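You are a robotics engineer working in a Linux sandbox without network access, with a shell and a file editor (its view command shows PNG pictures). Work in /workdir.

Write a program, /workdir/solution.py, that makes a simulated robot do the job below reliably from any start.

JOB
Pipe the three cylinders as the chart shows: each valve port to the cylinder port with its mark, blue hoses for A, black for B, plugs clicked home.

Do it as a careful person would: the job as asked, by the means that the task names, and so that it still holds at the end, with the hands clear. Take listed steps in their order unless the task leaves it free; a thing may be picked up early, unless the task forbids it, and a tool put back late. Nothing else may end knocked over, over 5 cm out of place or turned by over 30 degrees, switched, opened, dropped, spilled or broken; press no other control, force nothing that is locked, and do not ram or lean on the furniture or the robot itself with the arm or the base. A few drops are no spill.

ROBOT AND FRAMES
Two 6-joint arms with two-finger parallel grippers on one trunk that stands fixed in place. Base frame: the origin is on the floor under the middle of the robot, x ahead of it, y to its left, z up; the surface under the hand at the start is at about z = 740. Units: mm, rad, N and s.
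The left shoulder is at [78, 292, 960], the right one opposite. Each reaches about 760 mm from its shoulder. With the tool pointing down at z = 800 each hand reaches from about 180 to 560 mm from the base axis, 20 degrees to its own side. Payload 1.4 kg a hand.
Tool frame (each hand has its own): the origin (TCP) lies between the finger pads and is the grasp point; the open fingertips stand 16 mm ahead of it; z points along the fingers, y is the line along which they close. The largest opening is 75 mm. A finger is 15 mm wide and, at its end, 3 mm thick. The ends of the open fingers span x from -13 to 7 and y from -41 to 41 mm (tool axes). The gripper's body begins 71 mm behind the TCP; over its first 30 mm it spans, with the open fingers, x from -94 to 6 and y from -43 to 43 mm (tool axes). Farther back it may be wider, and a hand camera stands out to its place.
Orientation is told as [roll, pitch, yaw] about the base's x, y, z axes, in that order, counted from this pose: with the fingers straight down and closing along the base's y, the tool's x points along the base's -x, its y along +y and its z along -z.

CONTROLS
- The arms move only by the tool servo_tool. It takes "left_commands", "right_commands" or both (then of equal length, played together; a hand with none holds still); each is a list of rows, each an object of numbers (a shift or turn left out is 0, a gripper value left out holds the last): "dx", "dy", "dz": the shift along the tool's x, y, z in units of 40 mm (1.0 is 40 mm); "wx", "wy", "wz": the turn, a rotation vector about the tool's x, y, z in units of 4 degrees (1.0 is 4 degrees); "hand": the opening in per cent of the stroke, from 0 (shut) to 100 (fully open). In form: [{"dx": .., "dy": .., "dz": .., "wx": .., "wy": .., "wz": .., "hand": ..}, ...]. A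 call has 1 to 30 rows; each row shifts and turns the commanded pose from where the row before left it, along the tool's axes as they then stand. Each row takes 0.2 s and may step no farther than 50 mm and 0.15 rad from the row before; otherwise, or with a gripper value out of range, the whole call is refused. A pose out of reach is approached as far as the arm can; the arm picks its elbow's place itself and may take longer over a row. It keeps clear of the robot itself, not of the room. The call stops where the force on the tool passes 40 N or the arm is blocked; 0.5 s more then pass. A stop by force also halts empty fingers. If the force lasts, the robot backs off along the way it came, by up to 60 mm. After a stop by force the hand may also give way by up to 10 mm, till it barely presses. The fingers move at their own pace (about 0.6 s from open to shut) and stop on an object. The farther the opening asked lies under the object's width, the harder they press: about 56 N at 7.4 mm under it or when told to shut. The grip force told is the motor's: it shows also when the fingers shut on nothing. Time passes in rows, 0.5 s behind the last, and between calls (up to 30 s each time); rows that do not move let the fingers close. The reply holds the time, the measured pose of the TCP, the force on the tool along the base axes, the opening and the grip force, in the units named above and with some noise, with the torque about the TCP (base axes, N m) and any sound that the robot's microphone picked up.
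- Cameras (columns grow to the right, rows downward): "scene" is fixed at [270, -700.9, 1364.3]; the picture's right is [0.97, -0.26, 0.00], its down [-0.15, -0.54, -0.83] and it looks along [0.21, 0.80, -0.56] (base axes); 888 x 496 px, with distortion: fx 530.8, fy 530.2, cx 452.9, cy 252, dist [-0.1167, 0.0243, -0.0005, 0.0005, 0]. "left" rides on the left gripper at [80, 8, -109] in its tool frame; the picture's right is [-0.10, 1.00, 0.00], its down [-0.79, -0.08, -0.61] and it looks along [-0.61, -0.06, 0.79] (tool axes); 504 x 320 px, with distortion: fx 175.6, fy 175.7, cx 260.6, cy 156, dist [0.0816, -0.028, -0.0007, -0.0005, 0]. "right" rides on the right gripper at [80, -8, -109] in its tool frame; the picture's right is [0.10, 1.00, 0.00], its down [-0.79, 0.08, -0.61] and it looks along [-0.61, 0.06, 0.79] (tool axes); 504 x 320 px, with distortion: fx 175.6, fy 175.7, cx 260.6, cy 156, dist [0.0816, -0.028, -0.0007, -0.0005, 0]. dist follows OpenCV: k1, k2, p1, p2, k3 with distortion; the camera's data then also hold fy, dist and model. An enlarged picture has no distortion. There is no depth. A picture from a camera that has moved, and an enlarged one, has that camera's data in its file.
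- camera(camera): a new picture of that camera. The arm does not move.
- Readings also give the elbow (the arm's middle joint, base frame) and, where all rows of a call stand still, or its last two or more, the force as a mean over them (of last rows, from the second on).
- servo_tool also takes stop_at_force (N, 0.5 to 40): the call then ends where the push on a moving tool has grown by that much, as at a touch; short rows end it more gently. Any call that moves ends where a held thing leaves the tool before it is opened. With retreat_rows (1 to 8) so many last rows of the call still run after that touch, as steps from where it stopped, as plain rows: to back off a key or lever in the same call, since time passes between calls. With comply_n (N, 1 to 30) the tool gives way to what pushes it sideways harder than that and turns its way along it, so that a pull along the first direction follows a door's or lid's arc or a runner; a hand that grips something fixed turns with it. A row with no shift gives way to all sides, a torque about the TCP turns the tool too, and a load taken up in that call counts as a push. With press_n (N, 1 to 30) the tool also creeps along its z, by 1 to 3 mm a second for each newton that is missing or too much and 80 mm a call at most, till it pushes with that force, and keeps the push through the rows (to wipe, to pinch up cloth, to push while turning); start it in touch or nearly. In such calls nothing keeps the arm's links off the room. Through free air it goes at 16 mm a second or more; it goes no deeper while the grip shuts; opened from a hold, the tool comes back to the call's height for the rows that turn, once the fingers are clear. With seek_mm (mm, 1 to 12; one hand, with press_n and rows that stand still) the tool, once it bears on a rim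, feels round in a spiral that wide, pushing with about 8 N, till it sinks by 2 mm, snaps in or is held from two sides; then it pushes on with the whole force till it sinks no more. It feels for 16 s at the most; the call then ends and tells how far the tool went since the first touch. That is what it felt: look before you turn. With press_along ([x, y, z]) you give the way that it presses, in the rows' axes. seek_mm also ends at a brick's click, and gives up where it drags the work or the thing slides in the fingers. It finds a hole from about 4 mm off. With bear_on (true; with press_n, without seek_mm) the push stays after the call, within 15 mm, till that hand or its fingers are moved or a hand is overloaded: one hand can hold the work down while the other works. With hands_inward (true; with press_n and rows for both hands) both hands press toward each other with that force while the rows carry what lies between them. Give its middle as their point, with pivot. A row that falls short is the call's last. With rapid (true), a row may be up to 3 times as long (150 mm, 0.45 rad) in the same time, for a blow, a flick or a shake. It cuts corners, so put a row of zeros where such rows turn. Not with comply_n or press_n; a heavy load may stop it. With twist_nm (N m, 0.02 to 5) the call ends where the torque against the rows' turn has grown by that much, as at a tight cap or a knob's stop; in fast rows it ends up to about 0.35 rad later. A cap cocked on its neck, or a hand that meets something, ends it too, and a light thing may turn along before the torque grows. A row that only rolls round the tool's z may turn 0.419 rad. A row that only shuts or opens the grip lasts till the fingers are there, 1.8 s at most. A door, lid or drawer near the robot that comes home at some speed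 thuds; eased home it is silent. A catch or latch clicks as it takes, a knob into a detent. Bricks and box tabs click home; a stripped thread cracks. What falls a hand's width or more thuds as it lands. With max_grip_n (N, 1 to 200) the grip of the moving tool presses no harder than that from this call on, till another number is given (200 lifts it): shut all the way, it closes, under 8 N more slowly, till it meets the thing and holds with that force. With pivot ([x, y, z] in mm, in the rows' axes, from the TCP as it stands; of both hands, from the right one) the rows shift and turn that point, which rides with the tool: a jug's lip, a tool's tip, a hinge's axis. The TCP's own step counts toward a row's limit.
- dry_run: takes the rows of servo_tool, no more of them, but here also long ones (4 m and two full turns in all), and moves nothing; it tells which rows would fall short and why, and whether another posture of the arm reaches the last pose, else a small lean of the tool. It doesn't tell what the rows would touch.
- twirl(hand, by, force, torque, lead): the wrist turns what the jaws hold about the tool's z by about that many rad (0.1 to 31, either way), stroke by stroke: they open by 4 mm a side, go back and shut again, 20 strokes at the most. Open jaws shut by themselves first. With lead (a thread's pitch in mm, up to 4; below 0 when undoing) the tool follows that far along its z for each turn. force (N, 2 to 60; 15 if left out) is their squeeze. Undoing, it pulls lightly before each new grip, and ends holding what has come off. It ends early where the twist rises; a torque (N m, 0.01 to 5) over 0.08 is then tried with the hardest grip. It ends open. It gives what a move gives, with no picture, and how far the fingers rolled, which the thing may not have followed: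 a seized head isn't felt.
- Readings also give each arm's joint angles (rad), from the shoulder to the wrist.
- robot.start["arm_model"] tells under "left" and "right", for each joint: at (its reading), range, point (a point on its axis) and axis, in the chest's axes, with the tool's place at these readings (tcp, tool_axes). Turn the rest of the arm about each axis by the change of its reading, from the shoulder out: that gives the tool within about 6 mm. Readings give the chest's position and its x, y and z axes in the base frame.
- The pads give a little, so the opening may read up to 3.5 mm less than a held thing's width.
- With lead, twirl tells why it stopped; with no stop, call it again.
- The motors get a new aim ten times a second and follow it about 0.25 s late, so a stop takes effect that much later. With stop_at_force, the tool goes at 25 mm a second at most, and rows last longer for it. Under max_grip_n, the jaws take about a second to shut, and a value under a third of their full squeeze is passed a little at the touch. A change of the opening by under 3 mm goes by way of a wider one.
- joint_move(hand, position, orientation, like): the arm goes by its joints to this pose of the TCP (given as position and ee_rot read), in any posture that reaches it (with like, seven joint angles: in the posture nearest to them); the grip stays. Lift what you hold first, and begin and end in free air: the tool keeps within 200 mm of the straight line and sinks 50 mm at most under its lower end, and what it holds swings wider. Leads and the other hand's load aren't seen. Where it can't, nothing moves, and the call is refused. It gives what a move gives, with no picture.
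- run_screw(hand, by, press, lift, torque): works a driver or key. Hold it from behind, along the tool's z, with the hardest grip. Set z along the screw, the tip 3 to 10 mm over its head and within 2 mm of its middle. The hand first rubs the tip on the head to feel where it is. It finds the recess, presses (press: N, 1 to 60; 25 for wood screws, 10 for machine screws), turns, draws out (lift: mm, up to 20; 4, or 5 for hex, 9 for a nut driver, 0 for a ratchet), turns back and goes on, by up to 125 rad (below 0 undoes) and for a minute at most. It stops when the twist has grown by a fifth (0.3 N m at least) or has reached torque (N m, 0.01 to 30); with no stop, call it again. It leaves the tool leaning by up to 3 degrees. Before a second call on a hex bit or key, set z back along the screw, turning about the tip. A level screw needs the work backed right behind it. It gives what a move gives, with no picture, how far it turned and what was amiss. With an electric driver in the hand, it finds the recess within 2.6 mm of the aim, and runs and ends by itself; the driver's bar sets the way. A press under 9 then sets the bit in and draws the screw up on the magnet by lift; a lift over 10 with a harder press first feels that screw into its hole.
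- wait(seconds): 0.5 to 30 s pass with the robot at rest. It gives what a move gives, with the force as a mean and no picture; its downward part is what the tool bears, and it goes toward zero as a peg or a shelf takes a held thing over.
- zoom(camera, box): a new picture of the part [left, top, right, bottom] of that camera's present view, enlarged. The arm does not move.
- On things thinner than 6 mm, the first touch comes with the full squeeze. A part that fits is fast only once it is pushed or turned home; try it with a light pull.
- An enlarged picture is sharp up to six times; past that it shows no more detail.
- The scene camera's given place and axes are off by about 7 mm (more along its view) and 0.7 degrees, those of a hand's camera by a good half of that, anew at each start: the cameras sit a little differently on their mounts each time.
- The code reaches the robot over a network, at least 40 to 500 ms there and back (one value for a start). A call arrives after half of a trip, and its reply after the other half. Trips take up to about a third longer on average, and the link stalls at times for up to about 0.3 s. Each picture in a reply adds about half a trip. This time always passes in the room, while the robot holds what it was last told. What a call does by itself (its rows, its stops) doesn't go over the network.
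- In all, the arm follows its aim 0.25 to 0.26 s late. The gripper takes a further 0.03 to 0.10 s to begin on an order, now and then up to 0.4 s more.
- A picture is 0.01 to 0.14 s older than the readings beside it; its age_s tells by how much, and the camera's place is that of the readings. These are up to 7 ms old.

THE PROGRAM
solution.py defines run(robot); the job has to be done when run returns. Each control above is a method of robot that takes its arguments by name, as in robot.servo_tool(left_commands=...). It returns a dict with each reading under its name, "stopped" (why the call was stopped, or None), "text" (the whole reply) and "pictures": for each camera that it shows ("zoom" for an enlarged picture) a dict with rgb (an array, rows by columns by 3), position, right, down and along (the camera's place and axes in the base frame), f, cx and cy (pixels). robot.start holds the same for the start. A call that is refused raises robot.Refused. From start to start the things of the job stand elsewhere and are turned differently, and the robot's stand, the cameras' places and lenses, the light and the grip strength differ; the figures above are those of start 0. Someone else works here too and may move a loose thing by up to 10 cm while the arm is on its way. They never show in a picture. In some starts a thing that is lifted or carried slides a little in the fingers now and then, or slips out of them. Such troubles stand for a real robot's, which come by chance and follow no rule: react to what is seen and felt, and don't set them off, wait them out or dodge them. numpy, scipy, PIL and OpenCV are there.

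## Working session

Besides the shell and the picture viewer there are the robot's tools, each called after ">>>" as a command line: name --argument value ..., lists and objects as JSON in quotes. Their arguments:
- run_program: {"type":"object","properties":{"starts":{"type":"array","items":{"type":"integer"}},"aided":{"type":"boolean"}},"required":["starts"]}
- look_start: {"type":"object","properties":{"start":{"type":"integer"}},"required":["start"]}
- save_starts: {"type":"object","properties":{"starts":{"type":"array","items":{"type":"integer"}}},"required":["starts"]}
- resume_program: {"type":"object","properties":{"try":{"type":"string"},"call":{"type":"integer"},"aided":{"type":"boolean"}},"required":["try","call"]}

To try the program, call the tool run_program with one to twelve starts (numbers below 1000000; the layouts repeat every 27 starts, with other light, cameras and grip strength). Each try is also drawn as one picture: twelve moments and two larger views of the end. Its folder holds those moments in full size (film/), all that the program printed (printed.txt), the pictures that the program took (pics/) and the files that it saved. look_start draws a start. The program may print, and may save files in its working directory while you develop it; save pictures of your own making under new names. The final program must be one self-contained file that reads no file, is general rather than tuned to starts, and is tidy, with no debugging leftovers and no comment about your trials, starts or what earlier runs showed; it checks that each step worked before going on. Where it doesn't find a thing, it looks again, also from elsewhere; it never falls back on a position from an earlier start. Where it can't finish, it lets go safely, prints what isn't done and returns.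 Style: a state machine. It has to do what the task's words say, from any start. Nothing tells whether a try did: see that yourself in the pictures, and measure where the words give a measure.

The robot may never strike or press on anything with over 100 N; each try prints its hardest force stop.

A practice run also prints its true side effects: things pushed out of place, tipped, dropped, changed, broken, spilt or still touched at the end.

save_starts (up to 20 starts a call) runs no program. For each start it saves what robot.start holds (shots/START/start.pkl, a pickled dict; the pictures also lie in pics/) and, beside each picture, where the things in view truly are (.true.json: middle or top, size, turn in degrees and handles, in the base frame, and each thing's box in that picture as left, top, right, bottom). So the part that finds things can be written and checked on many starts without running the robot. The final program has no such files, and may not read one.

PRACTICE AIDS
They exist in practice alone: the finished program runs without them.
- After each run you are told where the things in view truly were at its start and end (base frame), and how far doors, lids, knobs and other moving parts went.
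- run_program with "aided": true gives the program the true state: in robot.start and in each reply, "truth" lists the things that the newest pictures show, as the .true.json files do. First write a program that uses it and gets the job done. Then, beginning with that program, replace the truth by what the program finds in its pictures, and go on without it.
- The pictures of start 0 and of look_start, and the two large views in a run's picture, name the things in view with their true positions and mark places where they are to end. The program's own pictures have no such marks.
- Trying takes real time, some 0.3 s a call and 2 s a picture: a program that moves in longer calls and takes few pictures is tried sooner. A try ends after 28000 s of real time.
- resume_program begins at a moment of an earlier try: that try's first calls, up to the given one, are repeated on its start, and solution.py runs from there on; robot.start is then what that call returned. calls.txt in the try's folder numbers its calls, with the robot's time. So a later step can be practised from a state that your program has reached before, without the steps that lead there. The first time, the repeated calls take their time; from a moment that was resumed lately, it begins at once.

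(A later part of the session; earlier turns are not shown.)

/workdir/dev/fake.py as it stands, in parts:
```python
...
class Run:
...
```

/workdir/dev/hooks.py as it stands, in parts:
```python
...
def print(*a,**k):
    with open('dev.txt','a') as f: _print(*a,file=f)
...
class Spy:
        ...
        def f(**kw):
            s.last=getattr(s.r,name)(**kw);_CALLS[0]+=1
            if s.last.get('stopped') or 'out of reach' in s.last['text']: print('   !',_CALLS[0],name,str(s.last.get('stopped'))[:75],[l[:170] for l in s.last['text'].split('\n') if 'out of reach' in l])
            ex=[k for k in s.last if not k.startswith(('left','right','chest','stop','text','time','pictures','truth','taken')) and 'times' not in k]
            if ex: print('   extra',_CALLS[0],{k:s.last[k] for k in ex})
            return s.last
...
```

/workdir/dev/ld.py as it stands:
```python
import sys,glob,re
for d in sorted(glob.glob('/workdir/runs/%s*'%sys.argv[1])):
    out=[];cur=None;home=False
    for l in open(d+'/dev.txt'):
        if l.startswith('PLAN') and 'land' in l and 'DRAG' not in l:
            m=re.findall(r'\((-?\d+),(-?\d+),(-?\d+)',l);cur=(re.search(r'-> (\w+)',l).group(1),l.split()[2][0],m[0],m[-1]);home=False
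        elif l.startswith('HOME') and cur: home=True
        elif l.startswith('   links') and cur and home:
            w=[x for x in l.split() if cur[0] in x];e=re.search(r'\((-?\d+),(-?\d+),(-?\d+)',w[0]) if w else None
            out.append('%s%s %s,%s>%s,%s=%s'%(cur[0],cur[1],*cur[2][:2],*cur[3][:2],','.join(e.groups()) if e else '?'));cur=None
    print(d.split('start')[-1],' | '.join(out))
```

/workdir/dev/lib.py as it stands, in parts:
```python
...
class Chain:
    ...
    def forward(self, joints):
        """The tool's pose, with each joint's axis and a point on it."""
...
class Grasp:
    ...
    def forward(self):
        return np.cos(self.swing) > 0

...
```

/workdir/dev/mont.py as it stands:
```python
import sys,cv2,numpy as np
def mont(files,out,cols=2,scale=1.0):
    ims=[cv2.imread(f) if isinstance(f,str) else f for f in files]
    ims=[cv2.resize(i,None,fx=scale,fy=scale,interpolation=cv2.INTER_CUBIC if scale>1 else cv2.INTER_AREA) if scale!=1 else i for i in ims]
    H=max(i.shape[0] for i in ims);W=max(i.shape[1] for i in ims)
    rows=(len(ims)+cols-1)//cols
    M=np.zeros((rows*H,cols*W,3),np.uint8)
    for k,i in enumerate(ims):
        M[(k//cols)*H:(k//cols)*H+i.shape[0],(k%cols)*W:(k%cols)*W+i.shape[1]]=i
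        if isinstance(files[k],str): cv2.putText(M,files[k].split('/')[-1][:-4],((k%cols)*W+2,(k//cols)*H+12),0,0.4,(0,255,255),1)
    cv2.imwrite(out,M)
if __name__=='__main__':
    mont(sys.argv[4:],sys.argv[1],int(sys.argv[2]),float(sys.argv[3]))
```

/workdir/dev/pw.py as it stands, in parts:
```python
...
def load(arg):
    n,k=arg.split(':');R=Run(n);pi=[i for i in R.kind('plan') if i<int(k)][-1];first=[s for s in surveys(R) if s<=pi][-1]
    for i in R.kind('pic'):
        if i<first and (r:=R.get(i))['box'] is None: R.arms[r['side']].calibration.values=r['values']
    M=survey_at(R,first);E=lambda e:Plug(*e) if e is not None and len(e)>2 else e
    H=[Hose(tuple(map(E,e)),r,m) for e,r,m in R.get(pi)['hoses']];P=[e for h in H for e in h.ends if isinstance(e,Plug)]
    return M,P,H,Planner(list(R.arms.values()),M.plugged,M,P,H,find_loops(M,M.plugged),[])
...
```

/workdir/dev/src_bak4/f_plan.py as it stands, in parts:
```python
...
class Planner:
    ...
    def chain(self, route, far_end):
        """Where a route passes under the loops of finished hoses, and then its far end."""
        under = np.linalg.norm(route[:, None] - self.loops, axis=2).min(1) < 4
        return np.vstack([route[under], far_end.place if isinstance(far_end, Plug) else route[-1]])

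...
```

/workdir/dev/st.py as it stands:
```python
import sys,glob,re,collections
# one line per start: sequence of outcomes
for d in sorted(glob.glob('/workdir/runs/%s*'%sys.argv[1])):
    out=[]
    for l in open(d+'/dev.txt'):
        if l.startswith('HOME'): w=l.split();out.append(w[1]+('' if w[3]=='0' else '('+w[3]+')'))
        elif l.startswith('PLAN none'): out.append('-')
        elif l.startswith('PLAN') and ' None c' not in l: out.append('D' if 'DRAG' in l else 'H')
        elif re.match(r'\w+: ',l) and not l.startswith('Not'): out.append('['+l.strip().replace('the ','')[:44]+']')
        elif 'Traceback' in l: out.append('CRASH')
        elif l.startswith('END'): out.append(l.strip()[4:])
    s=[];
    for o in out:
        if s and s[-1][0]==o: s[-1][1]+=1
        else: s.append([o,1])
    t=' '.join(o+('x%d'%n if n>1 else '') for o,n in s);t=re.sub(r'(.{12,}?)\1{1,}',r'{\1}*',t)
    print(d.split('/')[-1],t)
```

>>> run_program --starts '[25,26,27,28,29,30,31,32,33,34]'

```text
start 25: the program ran to its end; ended at 1571 s after 852 calls; force stops 0; side effects: none; picture: runs/034_start25/film.png
truly, at the start (base frame, mm): blue air hose middle [304.0, -76.0, 743.0]; blue hose plug middle [293.0, 151.0, 748.0], turned 8.0 degrees; blue hose plug middle [293.0, -304.0, 748.0], turned 175.0 degrees; black air hose middle [340.0, 37.0, 744.0]; black hose plug middle [371.0, 260.0, 748.0], turned 4.0 degrees; black hose plug middle [341.0, -186.0, 748.0], turned -165.0 degrees; blue air hose middle [347.0, 7.0, 743.0]; blue hose plug middle [326.0, 234.0, 748.0], turned 1.0 degrees; blue hose plug middle [365.0, -221.0, 748.0], turned -175.0 degrees; black air hose middle [408.0, 55.0, 743.0]; black hose plug middle [412.0, 284.0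, 748.0], turned -1.0 degrees; black hose plug middle [402.0, -173.0, 748.0], turned 179.0 degrees; blue air hose middle [442.0, -36.0, 743.0]; blue hose plug middle [447.0, 192.0, 748.0], turned -1.0 degrees; blue hose plug middle [438.0, -265.0, 748.0], turned 179.0 degrees; black air hose middle [473.0, 82.0, 743.0]
truly, at the end (base frame, mm): blue air hose middle [386.0, -136.0, 762.0]; blue hose plug middle [495.0, -200.0, 790.0], turned -90.0 degrees; blue hose plug middle [495.0, -57.0, 790.0], turned -90.0 degrees; black air hose middle [414.0, -74.0, 797.0]; black hose plug middle [545.0, -72.0, 868.0], turned -90.0 degrees; black hose plug middle [495.0, -19.0, 790.0], turned -90.0 degrees; blue air hose middle [446.0, 34.0, 791.0]; blue hose plug middle [545.0, 72.0, 868.0], turned -89.0 degrees; blue hose plug middle [495.0, 19.0, 790.0], turned 90.0 degrees; black air hose middle [403.0, 203.0, 763.0]; black hose plug middle [495.0, 57.0, 790.0], turned -90.0 degrees; black hose plug middle [495.0, 345.0, 790.0], turned -90.0 degrees; blue air hose middle [378.0, 151.0, 765.0]; blue hose plug middle [495.0, 95.0, 790.0], turned -90.0 degrees; blue hose plug middle [495.0, 200.0, 790.0], turned -90.0 degrees; black air hose middle [393.0, -221.0, 763.0]
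12 plugged

start 26: the program ran to its end; ended at 2079 s after 985 calls; force stops 1, the hardest at 40 N; side effects: none; picture: runs/034_start26/film.png
truly, at the start (base frame, mm): blue air hose middle [307.0, -197.0, 743.0]; blue hose plug middle [309.0, 32.0, 748.0], turned 0.0 degrees; blue hose plug middle [306.0, -425.0, 748.0], turned 180.0 degrees; black air hose middle [335.0, -41.0, 743.0]; black hose plug middle [328.0, 187.0, 748.0], turned 2.0 degrees; black hose plug middle [341.0, -270.0, 748.0], turned -178.0 degrees; blue air hose middle [376.0, -176.0, 743.0]; blue hose plug middle [373.0, 52.0, 748.0], turned 1.0 degrees; blue hose plug middle [380.0, -405.0, 748.0], turned -179.0 degrees; black air hose middle [408.0, 20.0, 743.0]; black hose plug middle [398.0, 248.0, 748.0], turned 2.0 degrees; black hose plug middle [418.0, -209.0, 748.0], turned -178.0 degrees; blue air hose middle [425.0, -167.0, 743.0]; blue hose plug middle [426.0, 61.0, 748.0], turned -4.0 degrees; blue hose plug middle [424.0, -395.0, 748.0], turned 177.0 degrees; black air hose middle [478.0, -93.0, 743.0]
truly, at the end (base frame, mm): blue air hose middle [378.0, 51.0, 764.0]; blue hose plug middle [495.0, -5.0, 790.0], turned -90.0 degrees; blue hose plug middle [495.0, 100.0, 790.0], turned -90.0 degrees; black air hose middle [403.0, 101.0, 763.0]; black hose plug middle [495.0, -43.0, 790.0], turned -91.0 degrees; black hose plug middle [495.0, 245.0, 790.0], turned -90.0 degrees; blue air hose middle [416.0, -43.0, 797.0]; blue hose plug middle [545.0, -28.0, 868.0], turned 91.0 degrees; blue hose plug middle [495.0, -81.0, 790.0], turned 90.0 degrees; black air hose middle [398.0, -302.0, 765.0]; black hose plug middle [495.0, -445.0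, 790.0], turned -91.0 degrees; black hose plug middle [495.0, -195.0, 790.0], turned -90.0 degrees; blue air hose middle [388.0, -245.0, 761.0]; blue hose plug middle [494.0, -300.0, 790.0], turned -90.0 degrees; blue hose plug middle [495.0, -157.0, 790.0], turned -90.0 degrees; black air hose middle [412.0, -147.0, 793.0]
12 plugged

start 27: the program ran to its end; ended at 1984 s after 1018 calls; force stops 2, the hardest at 40 N; side effects: none; picture: runs/034_start27/film.png
truly, at the start (base frame, mm): blue air hose middle [307.0, 34.0, 743.0]; blue hose plug middle [315.0, 262.0, 748.0], turned -2.0 degrees; blue hose plug middle [299.0, -195.0, 748.0], turned 178.0 degrees; black air hose middle [342.0, 159.0, 743.0]; black hose plug middle [354.0, 386.0, 748.0], turned 0.0 degrees; black hose plug middle [287.0, -59.0, 748.0], turned 155.0 degrees; blue air hose middle [361.0, 1.0, 743.0]; blue hose plug middle [374.0, 229.0, 748.0], turned -4.0 degrees; blue hose plug middle [345.0, -227.0, 748.0], turned 176.0 degrees; black air hose middle [420.0, 103.0, 743.0]; black hose plug middle [434.0, 331.0, 748.0], turned -4.0 degrees; black hose plug middle [406.0, -125.0, 748.0], turned 176.0 degrees; blue air hose middle [430.0, -23.0, 743.0]; blue hose plug middle [443.0, 205.0, 748.0], turned -3.0 degrees; blue hose plug middle [417.0, -251.0, 748.0], turned 177.0 degrees; black air hose middle [470.0, 66.0, 743.0]
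truly, at the end (base frame, mm): blue air hose middle [414.0, 118.0, 790.0]; blue hose plug middle [495.0, 69.0, 790.0], turned -90.0 degrees; blue hose plug middle [545.0, 122.0, 868.0], turned -90.0 degrees; black air hose middle [410.0, -16.0, 799.0]; black hose plug middle [545.0, -22.0, 868.0], turned -90.0 degrees; black hose plug middle [495.0, 31.0, 790.0], turned -90.0 degrees; blue air hose middle [392.0, 160.0, 774.0]; blue hose plug middle [495.0, 145.0, 790.0], turned 90.0 degrees; blue hose plug middle [495.0, 250.0, 790.0], turned 90.0 degrees; black air hose middle [417.0, 263.0, 766.0]; black hose plug middle [495.0, 108.0, 790.0], turned -91.0 degrees; black hose plug middle [494.0, 395.0, 790.0], turned 91.0 degrees; blue air hose middle [379.0, -75.0, 765.0]; blue hose plug middle [495.0, -150.0, 790.0], turned -90.0 degrees; blue hose plug middle [495.0, -7.0, 790.0], turned -90.0 degrees; black air hose middle [394.0, -173.0, 764.0]
12 plugged

start 28: the program ran to its end; ended at 1649 s after 793 calls; force stops 0; side effects: pp blue hose3 a on the floor; pp blue hose3 b on the floor; picture: runs/034_start28/film.png
truly, at the start (base frame, mm): blue air hose middle [255.0, -138.0, 743.0]; blue hose plug middle [257.0, 90.0, 748.0], turned -1.0 degrees; blue hose plug middle [253.0, -367.0, 748.0], turned 179.0 degrees; black air hose middle [286.0, 19.0, 743.0]; black hose plug middle [274.0, 248.0, 748.0], turned 3.0 degrees; black hose plug middle [298.0, -209.0, 748.0], turned -177.0 degrees; blue air hose middle [346.0, -244.0, 743.0]; blue hose plug middle [336.0, -16.0, 748.0], turned 3.0 degrees; blue hose plug middle [358.0, -472.0, 748.0], turned -177.0 degrees; black air hose middle [369.0, -47.0, 743.0]; black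 hose plug middle [380.0, 181.0, 748.0], turned -3.0 degrees; black hose plug middle [359.0, -275.0, 748.0], turned 179.0 degrees; blue air hose middle [438.0, -198.0, 743.0]; blue hose plug middle [440.0, 30.0, 748.0], turned 0.0 degrees; blue hose plug middle [437.0, -427.0, 748.0], turned 180.0 degrees; black air hose middle [421.0, -83.0, 743.0]
truly, at the end (base frame, mm): blue air hose middle [187.0, -474.0, 696.0]; blue hose plug middle [257.0, -443.0, 748.0], turned -123.0 degrees; blue hose plug middle [276.0, -566.0, 748.0], turned -82.0 degrees; black air hose middle [281.0, 19.0, 743.0]; black hose plug middle [274.0, 248.0, 748.0], turned 3.0 degrees; black hose plug middle [275.0, -209.0, 748.0], turned 172.0 degrees; blue air hose middle [327.0, 50.0, 765.0]; blue hose plug middle [445.0, -5.0, 790.0], turned -90.0 degrees; blue hose plug middle [442.0, 101.0, 790.0], turned -92.0 degrees; black air hose middle [353.0, 101.0, 763.0]; black hose plug middle [445.0, -43.0, 790.0], turned -90.0 degrees; black hose plug middle [445.0, 245.0, 790.0], turned -90.0 degrees; black air hose middle [268.0, -368.0, 750.0]; black hose plug middle [355.0, -399.0, 748.0], turned 135.0 degrees; black hose plug middle [337.0, -276.0, 749.0], turned -137.0 degrees
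4 plugged

start 29: the program ran to its end; ended at 1505 s after 894 calls; force stops 1, the hardest at 40 N; side effects: none; picture: runs/034_start29/film.png
truly, at the start (base frame, mm): blue air hose middle [276.0, -170.0, 743.0]; blue hose plug middle [261.0, 58.0, 748.0], turned 4.0 degrees; blue hose plug middle [290.0, -398.0, 748.0], turned -176.0 degrees; black air hose middle [292.0, -39.0, 743.0]; black hose plug middle [286.0, 190.0, 748.0], turned 1.0 degrees; black hose plug middle [297.0, -267.0, 748.0], turned -179.0 degrees; blue air hose middle [344.0, -187.0, 743.0]; blue hose plug middle [335.0, 41.0, 748.0], turned 2.0 degrees; blue hose plug middle [352.0, -415.0, 748.0], turned -178.0 degrees; black air hose middle [371.0, -27.0, 743.0]; black hose plug middle [374.0, 202.0, 748.0], turned -1.0 degrees; black hose plug middle [369.0, -255.0, 748.0], turned 179.0 degrees; blue air hose middle [391.0, -176.0, 743.0]; blue hose plug middle [391.0, 52.0, 748.0], turned 0.0 degrees; blue hose plug middle [392.0, -405.0, 748.0], turned -180.0 degrees; black air hose middle [423.0, -17.0, 743.0]
truly, at the end (base frame, mm): blue air hose middle [419.0, 99.0, 784.0]; blue hose plug middle [445.0, -5.0, 790.0], turned -90.0 degrees; blue hose plug middle [446.0, 100.0, 790.0], turned 90.0 degrees; black air hose middle [359.0, -157.0, 794.0]; black hose plug middle [445.0, -119.0, 790.0], turned -90.0 degrees; black hose plug middle [495.0, -172.0, 868.0], turned -90.0 degrees; blue air hose middle [375.0, -9.0, 796.0]; blue hose plug middle [495.0, -28.0, 868.0], turned -89.0 degrees; blue hose plug middle [445.0, -81.0, 790.0], turned -90.0 degrees; black air hose middle [353.0, 102.0, 762.0]; black hose plug middle [445.0, -43.0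, 790.0], turned -90.0 degrees; black hose plug middle [445.0, 245.0, 790.0], turned -90.0 degrees; blue air hose middle [339.0, -192.0, 770.0]; blue hose plug middle [445.0, -300.0, 790.0], turned -90.0 degrees; blue hose plug middle [445.0, -157.0, 790.0], turned -90.0 degrees; black air hose middle [349.0, -310.0, 769.0]
12 plugged

start 30: the program ran to its end; ended at 1712 s after 899 calls; force stops 1, the hardest at 40 N; side effects: none; picture: runs/034_start30/film.png
truly, at the start (base frame, mm): blue air hose middle [242.0, -48.0, 743.0]; blue hose plug middle [244.0, 181.0, 748.0], turned 0.0 degrees; blue hose plug middle [240.0, -276.0, 748.0], turned 180.0 degrees; black air hose middle [299.0, -5.0, 744.0]; black hose plug middle [332.0, 208.0, 748.0], turned -28.0 degrees; black hose plug middle [378.0, -208.0, 749.0], turned -140.0 degrees; blue air hose middle [320.0, -92.0, 743.0]; blue hose plug middle [335.0, 132.0, 748.0], turned 11.0 degrees; blue hose plug middle [295.0, -316.0, 748.0], turned -174.0 degrees; black air hose middle [396.0, 62.0, 743.0]; black hose plug middle [430.0, 288.0, 748.0], turned -9.0 degrees; black hose plug middle [361.0, -164.0, 748.0], turned 172.0 degrees; blue air hose middle [426.0, -161.0, 743.0]; blue hose plug middle [443.0, 67.0, 748.0], turned -6.0 degrees; blue hose plug middle [411.0, -389.0, 748.0], turned 176.0 degrees; black air hose middle [425.0, -22.0, 743.0]
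truly, at the end (base frame, mm): blue air hose middle [362.0, 19.0, 797.0]; blue hose plug middle [445.0, -31.0, 790.0], turned -90.0 degrees; blue hose plug middle [495.0, 22.0, 868.0], turned -90.0 degrees; black air hose middle [341.0, -267.0, 769.0]; black hose plug middle [445.0, -395.0, 790.0], turned -91.0 degrees; black hose plug middle [445.0, -145.0, 790.0], turned -90.0 degrees; blue air hose middle [328.0, 95.0, 765.0]; blue hose plug middle [445.0, 45.0, 790.0], turned -90.0 degrees; blue hose plug middle [445.0, 150.0, 790.0], turned -90.0 degrees; black air hose middle [362.0, -117.0, 797.0]; black hose plug middle [495.0, -122.0, 868.0], turned 91.0 degrees; black hose plug middle [445.0, -69.0, 790.0], turned -89.0 degrees; blue air hose middle [335.0, -182.0, 762.0]; blue hose plug middle [444.0, -250.0, 790.0], turned -90.0 degrees; blue hose plug middle [445.0, -107.0, 790.0], turned -90.0 degrees; black air hose middle [352.0, 150.0, 763.0]
12 plugged

start 31: the program ran to its end; ended at 1497 s after 762 calls; force stops 2, the hardest at 40 N; side effects: none; picture: runs/034_start31/film.png
truly, at the start (base frame, mm): blue air hose middle [254.0, -239.0, 743.0]; blue hose plug middle [247.0, -11.0, 748.0], turned 2.0 degrees; blue hose plug middle [260.0, -468.0, 748.0], turned -178.0 degrees; black air hose middle [283.0, -55.0, 743.0]; black hose plug middle [319.0, 170.0, 748.0], turned -9.0 degrees; black hose plug middle [230.0, -277.0, 748.0], turned 159.0 degrees; blue air hose middle [431.0, -264.0, 743.0]; blue hose plug middle [439.0, -36.0, 748.0], turned -2.0 degrees; blue hose plug middle [423.0, -492.0, 748.0], turned 178.0 degrees; black air hose middle [360.0, -108.0, 744.0]; black hose plug middle [373.0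, 111.0, 748.0], turned -23.0 degrees; black hose plug middle [362.0, -328.0, 748.0], turned 161.0 degrees; blue air hose middle [359.0, -201.0, 743.0]; blue hose plug middle [385.0, 23.0, 748.0], turned 7.0 degrees; blue hose plug middle [334.0, -427.0, 748.0], turned 178.0 degrees; black air hose middle [424.0, -50.0, 743.0]
truly, at the end (base frame, mm): blue air hose middle [328.0, -2.0, 765.0]; blue hose plug middle [445.0, 50.0, 790.0], turned -90.0 degrees; blue hose plug middle [445.0, -55.0, 790.0], turned -90.0 degrees; black air hose middle [353.0, 51.0, 763.0]; black hose plug middle [445.0, -93.0, 790.0], turned -90.0 degrees; black hose plug middle [445.0, 195.0, 790.0], turned -90.0 degrees; blue air hose middle [337.0, -299.0, 764.0]; blue hose plug middle [445.0, -350.0, 790.0], turned -90.0 degrees; blue hose plug middle [445.0, -207.0, 790.0], turned -90.0 degrees; black air hose middle [363.0, -216.0, 793.0]; black hose plug middle [445.0, -169.0, 790.0], turned -90.0 degrees; black hose plug middle [495.0, -222.0, 868.0], turned -90.0 degrees; blue air hose middle [362.0, -84.0, 798.0]; blue hose plug middle [445.0, -131.0, 790.0], turned -90.0 degrees; blue hose plug middle [495.0, -78.0, 868.0], turned -91.0 degrees; black air hose middle [342.0, -367.0, 766.0]
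12 plugged

start 32: the program ran to its end; ended at 1283 s after 750 calls; force stops 0; side effects: none; picture: runs/034_start32/film.png
truly, at the start (base frame, mm): blue air hose middle [306.0, -129.0, 743.0]; blue hose plug middle [323.0, 99.0, 748.0], turned -4.0 degrees; blue hose plug middle [289.0, -357.0, 748.0], turned 176.0 degrees; black air hose middle [347.0, 45.0, 743.0]; black hose plug middle [347.0, 273.0, 748.0], turned 0.0 degrees; black hose plug middle [346.0, -184.0, 748.0], turned 180.0 degrees; blue air hose middle [375.0, -79.0, 743.0]; blue hose plug middle [372.0, 150.0, 748.0], turned 1.0 degrees; blue hose plug middle [378.0, -307.0, 748.0], turned -179.0 degrees; black air hose middle [414.0, 111.0, 743.0]; black hose plug middle [409.0, 340.0, 748.0], turned 1.0 degrees; black hose plug middle [418.0, -117.0, 748.0], turned -179.0 degrees; blue air hose middle [454.0, -88.0, 743.0]; blue hose plug middle [431.0, 139.0, 748.0], turned 6.0 degrees; blue hose plug middle [477.0, -315.0, 748.0], turned -174.0 degrees; black air hose middle [473.0, 29.0, 743.0]
truly, at the end (base frame, mm): blue air hose middle [414.0, 67.0, 793.0]; blue hose plug middle [545.0, 72.0, 868.0], turned -90.0 degrees; blue hose plug middle [495.0, 19.0, 790.0], turned -90.0 degrees; black air hose middle [410.0, -68.0, 799.0]; black hose plug middle [495.0, -19.0, 790.0], turned -90.0 degrees; black hose plug middle [545.0, -72.0, 868.0], turned -90.0 degrees; blue air hose middle [380.0, 159.0, 763.0]; blue hose plug middle [495.0, 95.0, 790.0], turned -90.0 degrees; blue hose plug middle [495.0, 200.0, 790.0], turned -90.0 degrees; black air hose middle [398.0, 199.0, 772.0]; black hose plug middle [495.0, 57.0, 790.0], turned -90.0 degrees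; black hose plug middle [495.0, 345.0, 790.0], turned -89.0 degrees; blue air hose middle [380.0, -133.0, 764.0]; blue hose plug middle [495.0, -200.0, 790.0], turned -89.0 degrees; blue hose plug middle [495.0, -57.0, 790.0], turned -90.0 degrees; black air hose middle [394.0, -226.0, 771.0]
12 plugged

start 33: the program ran to its end; ended at 1841 s after 790 calls; force stops 0; side effects: none; picture: runs/034_start33/film.png
truly, at the start (base frame, mm): blue air hose middle [254.0, -64.0, 743.0]; blue hose plug middle [261.0, 164.0, 748.0], turned -2.0 degrees; blue hose plug middle [246.0, -292.0, 748.0], turned 178.0 degrees; black air hose middle [296.0, 26.0, 743.0]; black hose plug middle [292.0, 254.0, 748.0], turned 1.0 degrees; black hose plug middle [299.0, -203.0, 748.0], turned -179.0 degrees; blue air hose middle [313.0, -197.0, 743.0]; blue hose plug middle [340.0, 30.0, 748.0], turned -7.0 degrees; blue hose plug middle [286.0, -424.0, 748.0], turned 173.0 degrees; black air hose middle [365.0, -52.0, 743.0]; black hose plug middle [360.0, 177.0, 748.0], turned 1.0 degrees; black hose plug middle [370.0, -280.0, 748.0], turned -179.0 degrees; blue air hose middle [388.0, -201.0, 743.0]; blue hose plug middle [388.0, 28.0, 748.0], turned 0.0 degrees; blue hose plug middle [388.0, -429.0, 748.0], turned 180.0 degrees; black air hose middle [437.0, -82.0, 743.0]
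truly, at the end (base frame, mm): blue air hose middle [357.0, -39.0, 804.0]; blue hose plug middle [445.0, -81.0, 790.0], turned -90.0 degrees; blue hose plug middle [495.0, -28.0, 868.0], turned -90.0 degrees; black air hose middle [368.0, -170.0, 792.0]; black hose plug middle [444.0, -119.0, 790.0], turned -89.0 degrees; black hose plug middle [495.0, -172.0, 868.0], turned 91.0 degrees; blue air hose middle [335.0, 23.0, 775.0]; blue hose plug middle [445.0, 100.0, 790.0], turned -90.0 degrees; blue hose plug middle [445.0, -5.0, 790.0], turned 90.0 degrees; black air hose middle [342.0, -317.0, 767.0]; black hose plug middle [445.0, -445.0, 790.0], turned -90.0 degrees; black hose plug middle [445.0, -195.0, 790.0], turned -90.0 degrees; blue air hose middle [338.0, -251.0, 763.0]; blue hose plug middle [445.0, -300.0, 790.0], turned -89.0 degrees; blue hose plug middle [445.0, -157.0, 790.0], turned -90.0 degrees; black air hose middle [352.0, 100.0, 763.0]
12 plugged

start 34: the program ran to its end; ended at 1562 s after 775 calls; force stops 3, the hardest at 44 N; side effects: none; picture: runs/034_start34/film.png
truly, at the start (base frame, mm): blue air hose middle [273.0, -135.0, 743.0]; blue hose plug middle [309.0, 90.0, 748.0], turned -14.0 degrees; blue hose plug middle [267.0, -363.0, 748.0], turned -180.0 degrees; black air hose middle [258.0, -47.0, 743.0]; black hose plug middle [264.0, 181.0, 748.0], turned -4.0 degrees; black hose plug middle [252.0, -275.0, 748.0], turned 178.0 degrees; blue air hose middle [322.0, -147.0, 743.0]; blue hose plug middle [338.0, 81.0, 748.0], turned -8.0 degrees; blue hose plug middle [316.0, -375.0, 748.0], turned 178.0 degrees; black air hose middle [369.0, -11.0, 743.0]; black hose plug middle [383.0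, 217.0, 748.0], turned -4.0 degrees; black hose plug middle [355.0, -239.0, 748.0], turned 176.0 degrees; blue air hose middle [376.0, -128.0, 743.0]; blue hose plug middle [370.0, 100.0, 749.0], turned 2.0 degrees; blue hose plug middle [375.0, -357.0, 748.0], turned 179.0 degrees; black air hose middle [430.0, -58.0, 743.0]
truly, at the end (base frame, mm): blue air hose middle [362.0, 17.0, 794.0]; blue hose plug middle [445.0, -31.0, 790.0], turned -91.0 degrees; blue hose plug middle [495.0, 22.0, 868.0], turned -90.0 degrees; black air hose middle [349.0, 152.0, 772.0]; black hose plug middle [445.0, 7.0, 790.0], turned -90.0 degrees; black hose plug middle [445.0, 295.0, 790.0], turned -90.0 degrees; blue air hose middle [331.0, 107.0, 763.0]; blue hose plug middle [445.0, 45.0, 790.0], turned -90.0 degrees; blue hose plug middle [445.0, 150.0, 790.0], turned -90.0 degrees; black air hose middle [360.0, -230.0, 781.0]; black hose plug middle [445.0, -69.0, 790.0], turned -90.0 degrees; black hose plug middle [445.0, -395.0, 790.0], turned -90.0 degrees; blue air hose middle [332.0, -159.0, 765.0]; blue hose plug middle [445.0, -250.0, 790.0], turned -90.0 degrees; blue hose plug middle [445.0, -107.0, 790.0], turned -90.0 degrees; black air hose middle [367.0, -162.0, 794.0]
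12 plugged
```

```bash
cd /workdir/dev; python3 st.py 034 | cut -c1-800; python3 ld.py 034; grep -h "force" ../runs/034*/dev.txt | cut -c1-120
```

```text
034_start25 v3B c3B v1B c1B v1A c1A(1) v3A c3A Dx4 [pick: fingers shut to 4 mm, not on plug alon] v2B c2B H v2A c2A calls 852 real 2903
034_start26 v3A c3A v3B c3B H v1B c1B H v1A c1A Dx2 [drag: fingers shut to 20 mm, not on one hose] D [pick: fingers shut to 18 mm, not on plug alo] Dx2 v2B c2B H [align: plug sits too badly in fingers for va] v2A(1) c2A calls 985 real 3103
034_start27 v3B [pick: right arm did not get there: stopped i] c3B v3A c3A [hoist: left arm did not get there: held back] [pick: left arm did not get there: held back] H [pick: right arm did not get there: held back] [lay_down: right arm did not get there: held ] [hoist: left arm did not get there: held back] v1B c1B v1A c1A v2A - [align: left arm did not get there: held back] [lay_down: left arm did not get there: held b] D c2A H v2B c2B [seat: c3B stands out inf] c3B calls 1018 real 3065
034_start28 [hoist: right arm did not get there: stopped ] v1B c1B [hoist: right arm did not get there: stopped ] H [hoist: right arm did not get there: stopped ]x2 v1A c1A [hoist: right arm did not get there: stopped ]x6 [pick: right arm did not get there: held back] [lay_down: right arm did not get there: held ]x3 calls 793 real 2930
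034_start29 v3B c3B v3A c3A v1B(2) c1B H v1A [back_out: plug does not go into cylinder 1A] c1A v2B c2B H v2A(3) c2A(1) calls 894 real 2647
034_start30 v3A c3A H [pick: fingers shut to 0 mm, not on plug alon] v3B c3B v1B(1) c1B v1A c1A v2A c2A Dx2 H [hoist: right arm did not get there: held bac] H v2B [pick: right arm did not get there: out of re] [pick: fingers shut to 19 mm, not on plug alo] c2B calls 899 real 2540
034_start31 v3A c3A v3B c3B v1B(1) c1B Hx2 v1A c1A v2B c2B v2A c2A calls 762 real 2491
034_start32 v3A c3A H v3B c3B v1A c1A v1B c1B H v2B c2B H v2A c2A calls 750 real 2340
034_start33 v3A c3A v3B c3B v1B c1B H v1A c1A H v2B c2B v2A c2A calls 790 real 2816
034_start34 v3B c3B v3A c3A v1A c1A v1B c1B [pick: right arm did not get there: stopped i] [lay_down: right arm did not get there: stopp]x2 v2A c2A v2B c2B(1) [seat: c3B stands out inf] c3B calls 775 real 2374
25 v3Br -44,-145>-105,-460=-104,-458,-78 | v1Bl -106,285>-105,422=-91,419,86 | v1Al -72,191>-125,425=-104,420,68 | v3Ar -227,-310>-130,-422=-108,-418,-69 | v2Br -89,-252>-180,-384=-193,-381,-90 | v2Al -182,-1>-160,384=-233,299,97
26 v3Ar -93,-296>-105,-422=-98,-410,-85 | v3Br -102,-107>-105,-460=-105,-461,-85 | v1Bl -189,287>-105,422=-122,422,97 | v1Al -179,305>-125,425=-135,418,74 | v2Br -116,-197>-105,-384=-109,-379,-77 | v2Al -122,352>-105,384=-142,365,85
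27 v3Br -49,-210>-105,-460=-100,-456,-90 | v3Ar -102,-302>-130,-422=-119,-415,-74 | v1Bl -121,220>-105,422=-84,425,82 | v1Al -151,331>-130,460=-144,456,84 | v2Al -203,212>-130,384=? | v2Br -157,-32>-180,-384=-206,-379,-95
28 v1Bl -90,279>-105,422=-110,423,90 | v1Al -100,182>-125,425=-125,426,82
29 v3Br -56,-143>-105,-460=-95,-426,-72 | v3Ar -76,-306>-130,-422=-117,-357,-54 | v1Bl -95,301>-105,422=-107,431,86 | v1Al -108,217>-125,425=-151,315,-140 | v2Br -185,310>-180,-384=-203,-376,-92 | v2Al -224,-31>-160,384=-151,397,70
30 v3Ar -58,-335>-105,-422=-104,-413,-82 | v3Br -91,-156>-105,-460=-118,-450,-86 | v1Bl -27,256>-105,422=-95,424,84 | v1Al -121,173>-125,425=-103,430,74 | v2Al -225,231>-160,384=-171,393,91 | v2Br -159,-35>-160,-384=-165,-357,-49
31 v3Ar -45,-339>-105,-422=-98,-357,-87 | v3Br -53,-129>-105,-460=-93,-437,-82 | v1Bl -150,323>-105,422=-165,439,89 | v1Al -175,-30>-105,460=-116,435,80 | v2Br -85,291>-160,-384=-164,-364,-85 | v2Al -174,455>-105,384=-120,387,79
32 v3Ar -39,-319>-105,-422=-90,-387,-83 | v3Br -113,-180>-105,-460=-92,-458,-87 | v1Al -148,148>-105,460=-95,456,92 | v1Bl -109,339>-160,422=-153,425,88 | v2Br -134,32>-180,-384=-179,-371,-89 | v2Al -125,36>-160,384=-161,346,59
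33 v3Ar -79,-329>-105,-422=-110,-420,-84 | v3Br -99,-179>-105,-460=-110,-460,-83 | v1Bl -37,247>-105,422=-115,423,86 | v1Al -110,-28>-125,425=-136,415,86 | v2Br -184,333>-180,-384=-111,-285,-4 | v2Al -209,267>-160,384=-168,353,84
34 v3Br -39,-233>-105,-460=-93,-424,-80 | v3Ar -92,-306>-105,-422=-112,-415,-70 | v1Al -130,131>-105,460=-112,447,84 | v1Bl -204,231>-105,422=-137,431,73 | v2Al -165,140>-160,384=-154,384,87 | v2Br -85,266>-180,-384=-72,-342,-12
   ! 562 servo_tool stopped in row 2 (right hand): the force on the tool passed its limit at 40 []
   ! 399 servo_tool stopped in row 5 (left hand): the force on the tool passed its limit at 40  []
   ! 447 servo_tool stopped in row 5 (left hand): the force on the tool passed its limit at 40  []
   ! 661 servo_tool stopped in row 5 (right hand): the force on the tool passed its limit at 40 []
   ! 827 servo_tool stopped in row 2 (right hand): the force on the tool passed its limit at 40 []
   ! 393 servo_tool stopped in row 5 (right hand): the force on the tool passed its limit at 40 []
   ! 654 servo_tool stopped in row 5 (left hand): the force on the tool passed its limit at 40  []
   ! 461 servo_tool stopped in row 5 (right hand): the force on the tool passed its limit at 44 []
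pick: the right arm did not get there: stopped in row 5 (right hand): the force on the tool passed its limit at 44 N (th
   ! 464 servo_tool stopped in row 6 (right hand): the force on the tool passed its limit at 42 []
lay_down: the right arm did not get there: stopped in row 6 (right hand): the force on the tool passed its limit at 42 N
   ! 467 servo_tool stopped in row 6 (right hand): the force on the tool passed its limit at 40 []
lay_down: the right arm did not get there: stopped in row 6 (right hand): the force on the tool passed its limit at 40 N
```

```bash
cd /workdir/runs; grep -E "^(PLAN|HOME|[a-z_]+: |   links)" 034_start34/dev.txt | cut -c1-260 | sed 's/|[01]\.[0-9]*//g' | head -30
```

```text
PLAN 10s right bla(-39,-233,-88) sw 0 ln 12 t 30 gc 3.8 -> v3B None c 22 land bla(-105,-460,-90) pic 50
   links blu(-200,-314,-90)-blu(-160,138,77):66 blu(-92,-307,-91)-blu(-97,150,92):79 blu(-152,-326,-92)-blu(-129,129,81):66 bla(-85,268,87)-bla(-112,-186,-92):79 bla(-203,232,86)-bla(-216,-224,-89):79 bla(-35,2
HOME v3B tries 0 n 1
PLAN 1s right bla(-93,-424,-80) sw 0 ln 0 t 30 gc 0.0 -> c3B None c 0  pic 75
   links blu(-201,-313,-89)-blu(-158,140,75):73 blu(-151,-325,-91)-blu(-129,130,81):73 blu(-92,-306,-90)-blu(-96,151,92):115 bla(-204,233,86)-bla(-216,-225,-91):109 bla(-84,269,87)-bla(-113,-186,-95):109 bla(-9
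HOME c3B tries 0 n 2
PLAN 19s right blu(-92,-306,-89) sw 0 ln 0 t 30 gc 0.0 -> v3A None c 22 land blu(-105,-422,-90) pic 100
   links blu(-201,-313,-90)-blu(-159,140,76):73 blu(-92,-306,-89)-blu(-97,151,92):115 blu(-151,-325,-90)-blu(-130,131,83):73 bla(-204,233,86)-bla(-216,-225,-91):109 bla(-85,269,87)-bla(-113,-186,-95):109
HOME v3A tries 0 n 3
PLAN 1s right blu(-112,-415,-70) sw 0 ln 0 t 30 gc 0.0 -> c3A None c 0  pic 125
   links blu(-201,-313,-90)-blu(-159,140,76):73 blu(-130,131,82)-blu(-150,-326,-94):73 blu(-112,-415,-70)-v3A:130 bla(-204,233,86)-bla(-216,-225,-89):108 bla(-86,267,88)-bla(-113,-187,-94):108
HOME c3A tries 0 n 4
PLAN 6s left blu(-130,131,82) sw -24 ln -0 t 30 gc 2.5 -> v1A None c 22 land blu(-105,460,90) pic 150
   links blu(-201,-313,-89)-blu(-158,140,76):34 blu(-130,131,82)-blu(-152,-326,-90):34 bla(-204,232,86)-bla(-214,-225,-94):108 bla(-85,268,88)-bla(-113,-188,-93):108
HOME v1A tries 0 n 5
PLAN 1s left blu(-112,447,84) sw 0 ln 0 t 30 gc 0.0 -> c1A None c 0  pic 175
   links blu(-200,-313,-88)-blu(-162,139,80):121 blu(-112,447,84)-v1A:121 bla(-203,231,86)-bla(-216,-225,-89):108 bla(-85,266,87)-bla(-113,-191,-93):108
HOME c1A tries 0 n 6
PLAN 5s left bla(-204,231,87) sw -24 ln -0 t 30 gc 2.5 -> v1B None c 26 land bla(-105,422,90) pic 202
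   links blu(-161,139,78)-blu(-201,-313,-88):40 bla(-204,231,87)-bla(-214,-226,-95):108 bla(-112,-191,-92)-bla(-85,264,87):108
HOME v1B tries 0 n 7
PLAN 0s left bla(-137,431,73) sw 0 ln 0 t 30 gc 0.0 -> c1B None c 0  pic 235
   links blu(-200,-314,-88)-blu(-166,139,82):40 bla(-137,431,73)-v1B:92 bla(-112,-191,-92)-bla(-21,-349,1):92
HOME c1B tries 0 n 8
PLAN 4s right bla(-21,-348,0) sw -12 ln -0 t 30 gc 1.3 -> v2B None c 21 land bla(-160,-384,-90) pic 264
   links blu(-200,-313,-89)-blu(-166,140,81):40 bla(-112,-191,-92)-bla(-21,-348,0):40
pick: the right arm did not get there: stopped in row 5 (right hand): the force on the tool passed its limit at 44 N (the readings are from after the stop); the commanded pose is now the measured one
lay_down: the right arm did not get there: stopped in row 6 (right hand): the force on the tool passed its limit at 42 N (the readings are from after the stop); the commanded pose is now the measured one
lay_down: the right arm did not get there: stopped in row 6 (right hand): the force on the tool passed its limit at 40 N (the readings are from after the stop); the commanded pose is now the measured one
PLAN 8s left blu(-165,140,80) sw -24 ln -0 t 30 gc 19.3 -> v2A None c 49 land blu(-160,384,90) pic 281
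```

```bash
cd /workdir/runs; grep -E "^(PLAN|HOME|[a-z_]+: )" 034_start28/dev.txt | cut -c1-230 | sed 's/|[01]\.[0-9]*//g; s/did not get there//; s/; the commanded.*//' | head -34
```

```text
PLAN 17s right bla(-61,-208,-94) sw 0 ln 0 t 30 gc 0.0 -> v3B None c 28 land bla(-160,-460,-90) pic 50
hoist: the right arm : stopped in row 4 (right hand): the arm was blocked
PLAN 37s left bla(-90,279,87) sw -12 ln -0 t 30 gc 1.3 -> v1B None c 22 land bla(-105,422,90) pic 89
HOME v1B tries 0 n 1
PLAN 2s left bla(-110,423,90) sw 0 ln 0 t 30 gc 0.0 -> c1B None c 0  pic 142
HOME c1B tries 0 n 2
PLAN 9s right blu(-31,-326,-90) sw 0 ln 12 t 30 gc 3.8 -> v3A None c 33 land blu(-180,-422,-90) pic 199
hoist: the right arm : stopped in row 4 (right hand): the arm was blocked
PLAN 9s right blu(-133,82,96) sw 0 ln 0 t 30 gc 0.0 -> v1A blu(-110,180,35) c 40  pic 250
PLAN 5s right bla(-27,-179,-8) sw 0 ln 0 t 30 gc 2.5 -> v3B None c 24 land bla(-105,-460,-90) pic 297
hoist: the right arm : stopped in row 4 (right hand): the arm was blocked
PLAN 10s right blu(-184,-334,-126) sw 0 ln 0 t 30 gc 7.4 -> v3A None c 27 land blu(-105,-422,-90) pic 334
hoist: the right arm : stopped in row 4 (right hand): the arm was blocked
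PLAN 11s left blu(-100,182,39) sw 0 ln 0 t 30 gc 0.0 -> v1A None c 24 land blu(-125,425,90) pic 383
HOME v1A tries 0 n 3
PLAN 1s left blu(-125,426,82) sw 0 ln 0 t 30 gc 0.0 -> c1A None c 0  pic 440
HOME c1A tries 0 n 4
PLAN 13s right blu(-110,-345,-100) sw 0 ln 0 t 30 gc 0.4 -> v3A None c 24 land blu(-130,-422,-90) pic 497
hoist: the right arm : stopped in row 4 (right hand): the arm was blocked
PLAN 3s right blu(-215,-267,-88) sw -12 ln -0 t 30 gc 9.3 -> v3A None c 49 land blu(-105,-422,-90) pic 534
hoist: the right arm : stopped in row 4 (right hand): the arm was blocked
PLAN 3s right blu(-132,-238,-66) sw 0 ln 0 t 30 gc 0.0 -> v3A None c 21 land blu(-105,-422,-90) pic 583
hoist: the right arm : stopped in row 4 (right hand): the arm was blocked
PLAN 2s right blu(-103,-155,-38) sw 0 ln 0 t 30 gc 0.5 -> v3A None c 21 land blu(-105,-422,-90) pic 632
hoist: the right arm : stopped in row 4 (right hand): the arm was blocked
PLAN 4s right blu(-114,-455,-79) sw 0 ln 0 t 30 gc 0.0 -> v3A None c 16 land blu(-180,-422,-90) pic 683
hoist: the right arm : stopped in row 4 (right hand): the arm was blocked
PLAN 2s right bla(-184,-239,-80) sw 0 ln 0 t 30 gc 0.0 -> v3B None c 17 land bla(-105,-460,-90) pic 736
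hoist: the right arm : stopped in row 4 (right hand): the arm was blocked
PLAN 3s right blu(-25,200,0) sw 0 ln 0 t 30 gc 1.8 -> v3A None c 27 land blu(-105,-422,-90) pic 779
pick: the right arm : held back
lay_down: the right arm : held back
lay_down: the right arm : held back
lay_down: the right arm : held back
```

```bash
cd /workdir/runs; grep -E "^(PLAN|HOME|[a-z_]+: )" 034_start27/dev.txt | cut -c1-200 | sed 's/|[01]\.[0-9]*//g; s/did not get there//; s/; the commanded.*//' | head -50
```

```text
PLAN 42s right bla(-49,-210,-88) sw 12 ln 0 t 30 gc 1.3 -> v3B None c 21 land bla(-105,-460,-90) pic 50
HOME v3B tries 0 n 1
PLAN 0s right bla(-100,-456,-90) sw 0 ln 0 t 30 gc 34.0 -> c3B None c 34  pic 79
pick: the right arm : stopped in row 5 (right hand): the held thing left the tool
PLAN 0s right bla(-20,-419,-44) sw 0 ln 22 t 30 gc 11.6 -> c3B None c 12  pic 120
HOME c3B tries 0 n 2
PLAN 21s right blu(-102,-302,-94) sw 12 ln 0 t 30 gc 1.3 -> v3A None c 16 land blu(-130,-422,-90) pic 169
HOME v3A tries 0 n 3
PLAN 1s right blu(-119,-415,-74) sw 0 ln 0 t 30 gc 0.0 -> c3A None c 0  pic 210
HOME c3A tries 0 n 4
PLAN 19s left blu(-143,180,86) sw 0 ln 0 t 30 gc 0.0 -> v1A None c 14 land blu(-105,460,90) pic 255
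hoist: the left arm : held back
PLAN 6s left blu(-128,351,46) sw 0 ln 0 t 30 gc 0.0 -> v1A None c 16 land blu(-105,460,90) pic 282
pick: the left arm : held back
PLAN 11s right bla(-23,-347,-1) sw 0 ln 0 t 30 gc 0.0 -> v1B bla(-160,-120,0) c 44  pic 317
pick: the right arm : held back
lay_down: the right arm : held back
PLAN 9s left bla(-83,280,87) sw 0 ln 0 t 30 gc 0.0 -> v1B None c 30 land bla(-105,422,90) pic 338
hoist: the left arm : held back
PLAN 4s left bla(-121,220,40) sw 0 ln 0 t 30 gc 0.0 -> v1B None c 37 land bla(-105,422,90) pic 379
HOME v1B tries 0 n 5
PLAN 0s left bla(-84,425,82) sw 0 ln 0 t 30 gc 0.0 -> c1B None c 0  pic 406
HOME c1B tries 0 n 6
PLAN 2s left blu(-151,331,17) sw 0 ln 0 t 30 gc 0.4 -> v1A None c 30 land blu(-130,460,90) pic 433
HOME v1A tries 0 n 7
PLAN 0s left blu(-144,456,84) sw 0 ln 0 t 30 gc 0.0 -> c1A None c 0  pic 458
HOME c1A tries 0 n 8
PLAN 7s left blu(-203,212,88) sw 0 ln 0 t 30 gc 7.4 -> v2A None c 23 land blu(-130,384,90) pic 483
HOME v2A tries 0 n 9
PLAN none 1 pic 548
PLAN 0s left blu(-117,299,52) sw 0 ln 0 t 30 gc 26.0 -> c2A None c 26  pic 557
align: the left arm : held back
lay_down: the left arm : held back
PLAN 2s left blu(-157,284,38) sw 0 ln 0 t 30 gc 0.0 -> DRAG blu(-120,344,103) c 3 land blu(-120,344,103) pic 570
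PLAN 0s left blu(-124,386,101) sw 0 ln 0 t 30 gc 4.6 -> c2A None c 5  pic 583
HOME c2A tries 0 n 10
PLAN 3s left bla(-235,-95,-102) sw 0 ln 0 t 30 gc 0.8 -> v2B bla(-160,-30,-35) c 24  pic 608
PLAN 1s right bla(-157,-32,-34) sw 0 ln 0 t 30 gc 0.4 -> v2B None c 15 land bla(-180,-384,-90) pic 621
HOME v2B tries 0 n 11
PLAN 0s right bla(-206,-379,-95) sw 0 ln 0 t 30 gc 0.0 -> c2B None c 0  pic 646
HOME c2B tries 0 n 12
seat: c3B stands out inf
PLAN 0s right bla(-87,-344,-9) sw 0 ln 0 t 30 gc 7.9 -> c3B None c 8  pic 689
HOME c3B tries 0 n 12
```

```bash
cd /workdir/dev; cat > t53.py <<'E'
from fake import *
import sys
for run in sys.argv[1:]:
    R=Run(run);M=pickle.load(open(R.dir+'/moves.pkl','rb'));print(run)
    for k,m in enumerate(M):
        a=R.arms[m['side']];f=lambda q:a.chain.forward(q)[0][:3,3]
        d=f(m['q'])-f(m['aims'][-1])
        if m['by']=='move' and (not m['ok'] or np.linalg.norm(d)>38):
            p=a.chain.forward(m['q']);print(m['call'],m['side'][0],m['ok'],'from',f(m['q0']).round(),'at',f(m['q']).round(),'d',d.round(),'q',np.degrees(m['q']).round(),'dq',np.degrees(m['q']-m['aims'][-1]).round())
E
python3 t53.py 034_start28 034_start27 034_start30| cut -c1-200; ls ../runs/034_start28 ../runs/034_start28/film
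```

```text
034_start28
64 r False from [ 302. -574. 1093.] at [ 283. -599. 1165.] d [  2.  -1. -13.] q [-39. -28. 135. -25. 126.   6.] dq [0. 1. 0. 2. 1. 1.]
229 r False from [ 275. -591. 1157.] at [ 251. -596. 1229.] d [  3.   0. -17.] q [-45. -35. 136. -32. 116.  -1.] dq [ 2.  0.  1.  2.  3. -1.]
307 r False from [ 405. -276. 1036.] at [ 386. -275. 1116.] d [  1.  -1. -13.] q [  9. -43. 141.  -4. 101.   7.] dq [0. 1. 0. 2. 1. 1.]
351 r False from [ 300. -591. 1090.] at [ 299. -598. 1159.] d [  4.   0. -12.] q [-41. -28. 136. -25. 117.   6.] dq [1. 1. 0. 1. 1. 0.]
511 r False from [ 297. -598. 1145.] at [ 284. -603. 1218.] d [  1.  -1. -22.] q [-43. -29. 134. -34. 115.   1.] dq [ 1. -0.  1.  3.  2. -0.]
553 r False from [ 293. -565. 1075.] at [ 295. -580. 1150.] d [  3.   0. -18.] q [-34. -30. 137. -23. 129.   9.] dq [1. 1. 1. 1. 1. 0.]
596 r False from [ 319. -555. 1080.] at [ 312. -574. 1152.] d [  1.   0. -17.] q [-32. -28. 136. -23. 128.   8.] dq [0. 1. 1. 2. 1. 1.]
643 r False from [ 307. -587. 1216.] at [ 304. -612. 1278.] d [  2.  -1. -15.] q [-49. -23. 129. -46.  98.   1.] dq [ 1. -0.  1.  2.  2. -0.]
691 r False from [ 259. -627. 1147.] at [ 245. -619. 1220.] d [  5.  -3. -18.] q [-52. -32. 135. -31. 109.   2.] dq [1. 1. 1. 2. 1. 0.]
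737 r False from [ 302. -585. 1091.] at [ 299. -606. 1159.] d [  3.  -0. -16.] q [-38. -25. 134. -27. 126.   8.] dq [1. 1. 1. 2. 1. 1.]
779 r True from [421. 142. 822.] at [421. 140. 830.] d [ -4.  -2. -67.] q [ 54.  55.  61.  36. 114.  52.] dq [-0.  5.  5. -7. -2. -0.]
782 r True from [417. 146. 827.] at [414. 139. 831.] d [19. 59.  2.] q [ 55.  45.  86.  11. 118.  65.] dq [  1.   4.  -3. -14.  -4.  -2.]
785 r True from [411. 145. 835.] at [410. 152. 828.] d [45. -2.  7.] q [ 58.  51.  74.  24. 123.  68.] dq [-3.  0.  1. -9.  2. -4.]
788 r True from [410. 149. 830.] at [408. 155. 826.] d [54. -1.  7.] q [ 59.  54.  67.  32. 126.  69.] dq [ -3.   1.   1. -10.   5.  -4.]
034_start27
116 r False from [ 422. -392.  817.] at [ 419. -392.  848.] d [ -4.  -2. -10.] q [ -7.  25. 106.  45. 121.  81.] dq [-0.  2.  0. -0.  0. -0.]
317 l True from [372. 437. 884.] at [379. 410. 818.] d [-36.  -2. -12.] q [-10.  16. 128.  19. 120.  55.] dq [ 0. -1.  4.  3.  2.  1.]
368 r True from [ 488. -293.  791.] at [ 487. -293.  800.] d [ -9.   0. -68.] q [  1.  30. 112.  10.  91.   3.] dq [-0.  8.  4. -8. -0.  0.]
371 r True from [ 485. -293.  795.] at [ 483. -284.  794.] d [ 35. -51.  -8.] q [  7.  28. 123.  -8. 105.   9.] dq [-5.  5. -2. -8.  7. -3.]
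399 l False from [432. 316. 779.] at [427. 322. 759.] d [-20. -10.   1.] q [  4.  36. 111.  31. 122.  90.] dq [ 2. -2.  2.  3. -0.  3.]
447 l False from [390. 261. 783.] at [384. 265. 761.] d [ 1. -5. 11.] q [ 13.  23. 137.  -1. 115.  48.] dq [ 0. -2. -1.  3. -1. -0.]
728 l True from [413. 304. 867.] at [420. 268. 873.] d [-27.  74. -24.] q [ 15.  12. 120.  25. 120.  32.] dq [-5.  1.  4.  4. 10. -0.]
732 l True from [390. 368. 819.] at [388. 373. 812.] d [ 17. -38.   6.] q [-14.  11. 139.  -1.  91.  18.] dq [ 3. -1. -1.  0. -7.  4.]
034_start30
706 r False from [287. -73. 801.] at [285. -72. 800.] d [-30.  16.  45.] q [ 52.  25. 118.  40. 117.  92.] dq [ 3. -6. -5. 17. -5.  7.]
804 r False from [ 297. -401.  841.] at [ 286. -392.  786.] d [ 0. 12. 18.] q [-22.   3. 154.  -0.  95.  21.] dq [ 1. -5. -4. 12. -2.  4.]
../runs/034_start28:
calls.txt
dev.txt
film
film.png
moves.pkl
pics
printed.txt
rec
solution.py

../runs/034_start28/film:
00_0s.png
01_57s.png
02_106s.png
03_175s.png
04_269s.png
05_392s.png
06_549s.png
07_761s.png
08_996s.png
09_1238s.png
10_1445s.png
11_1649s.png
```

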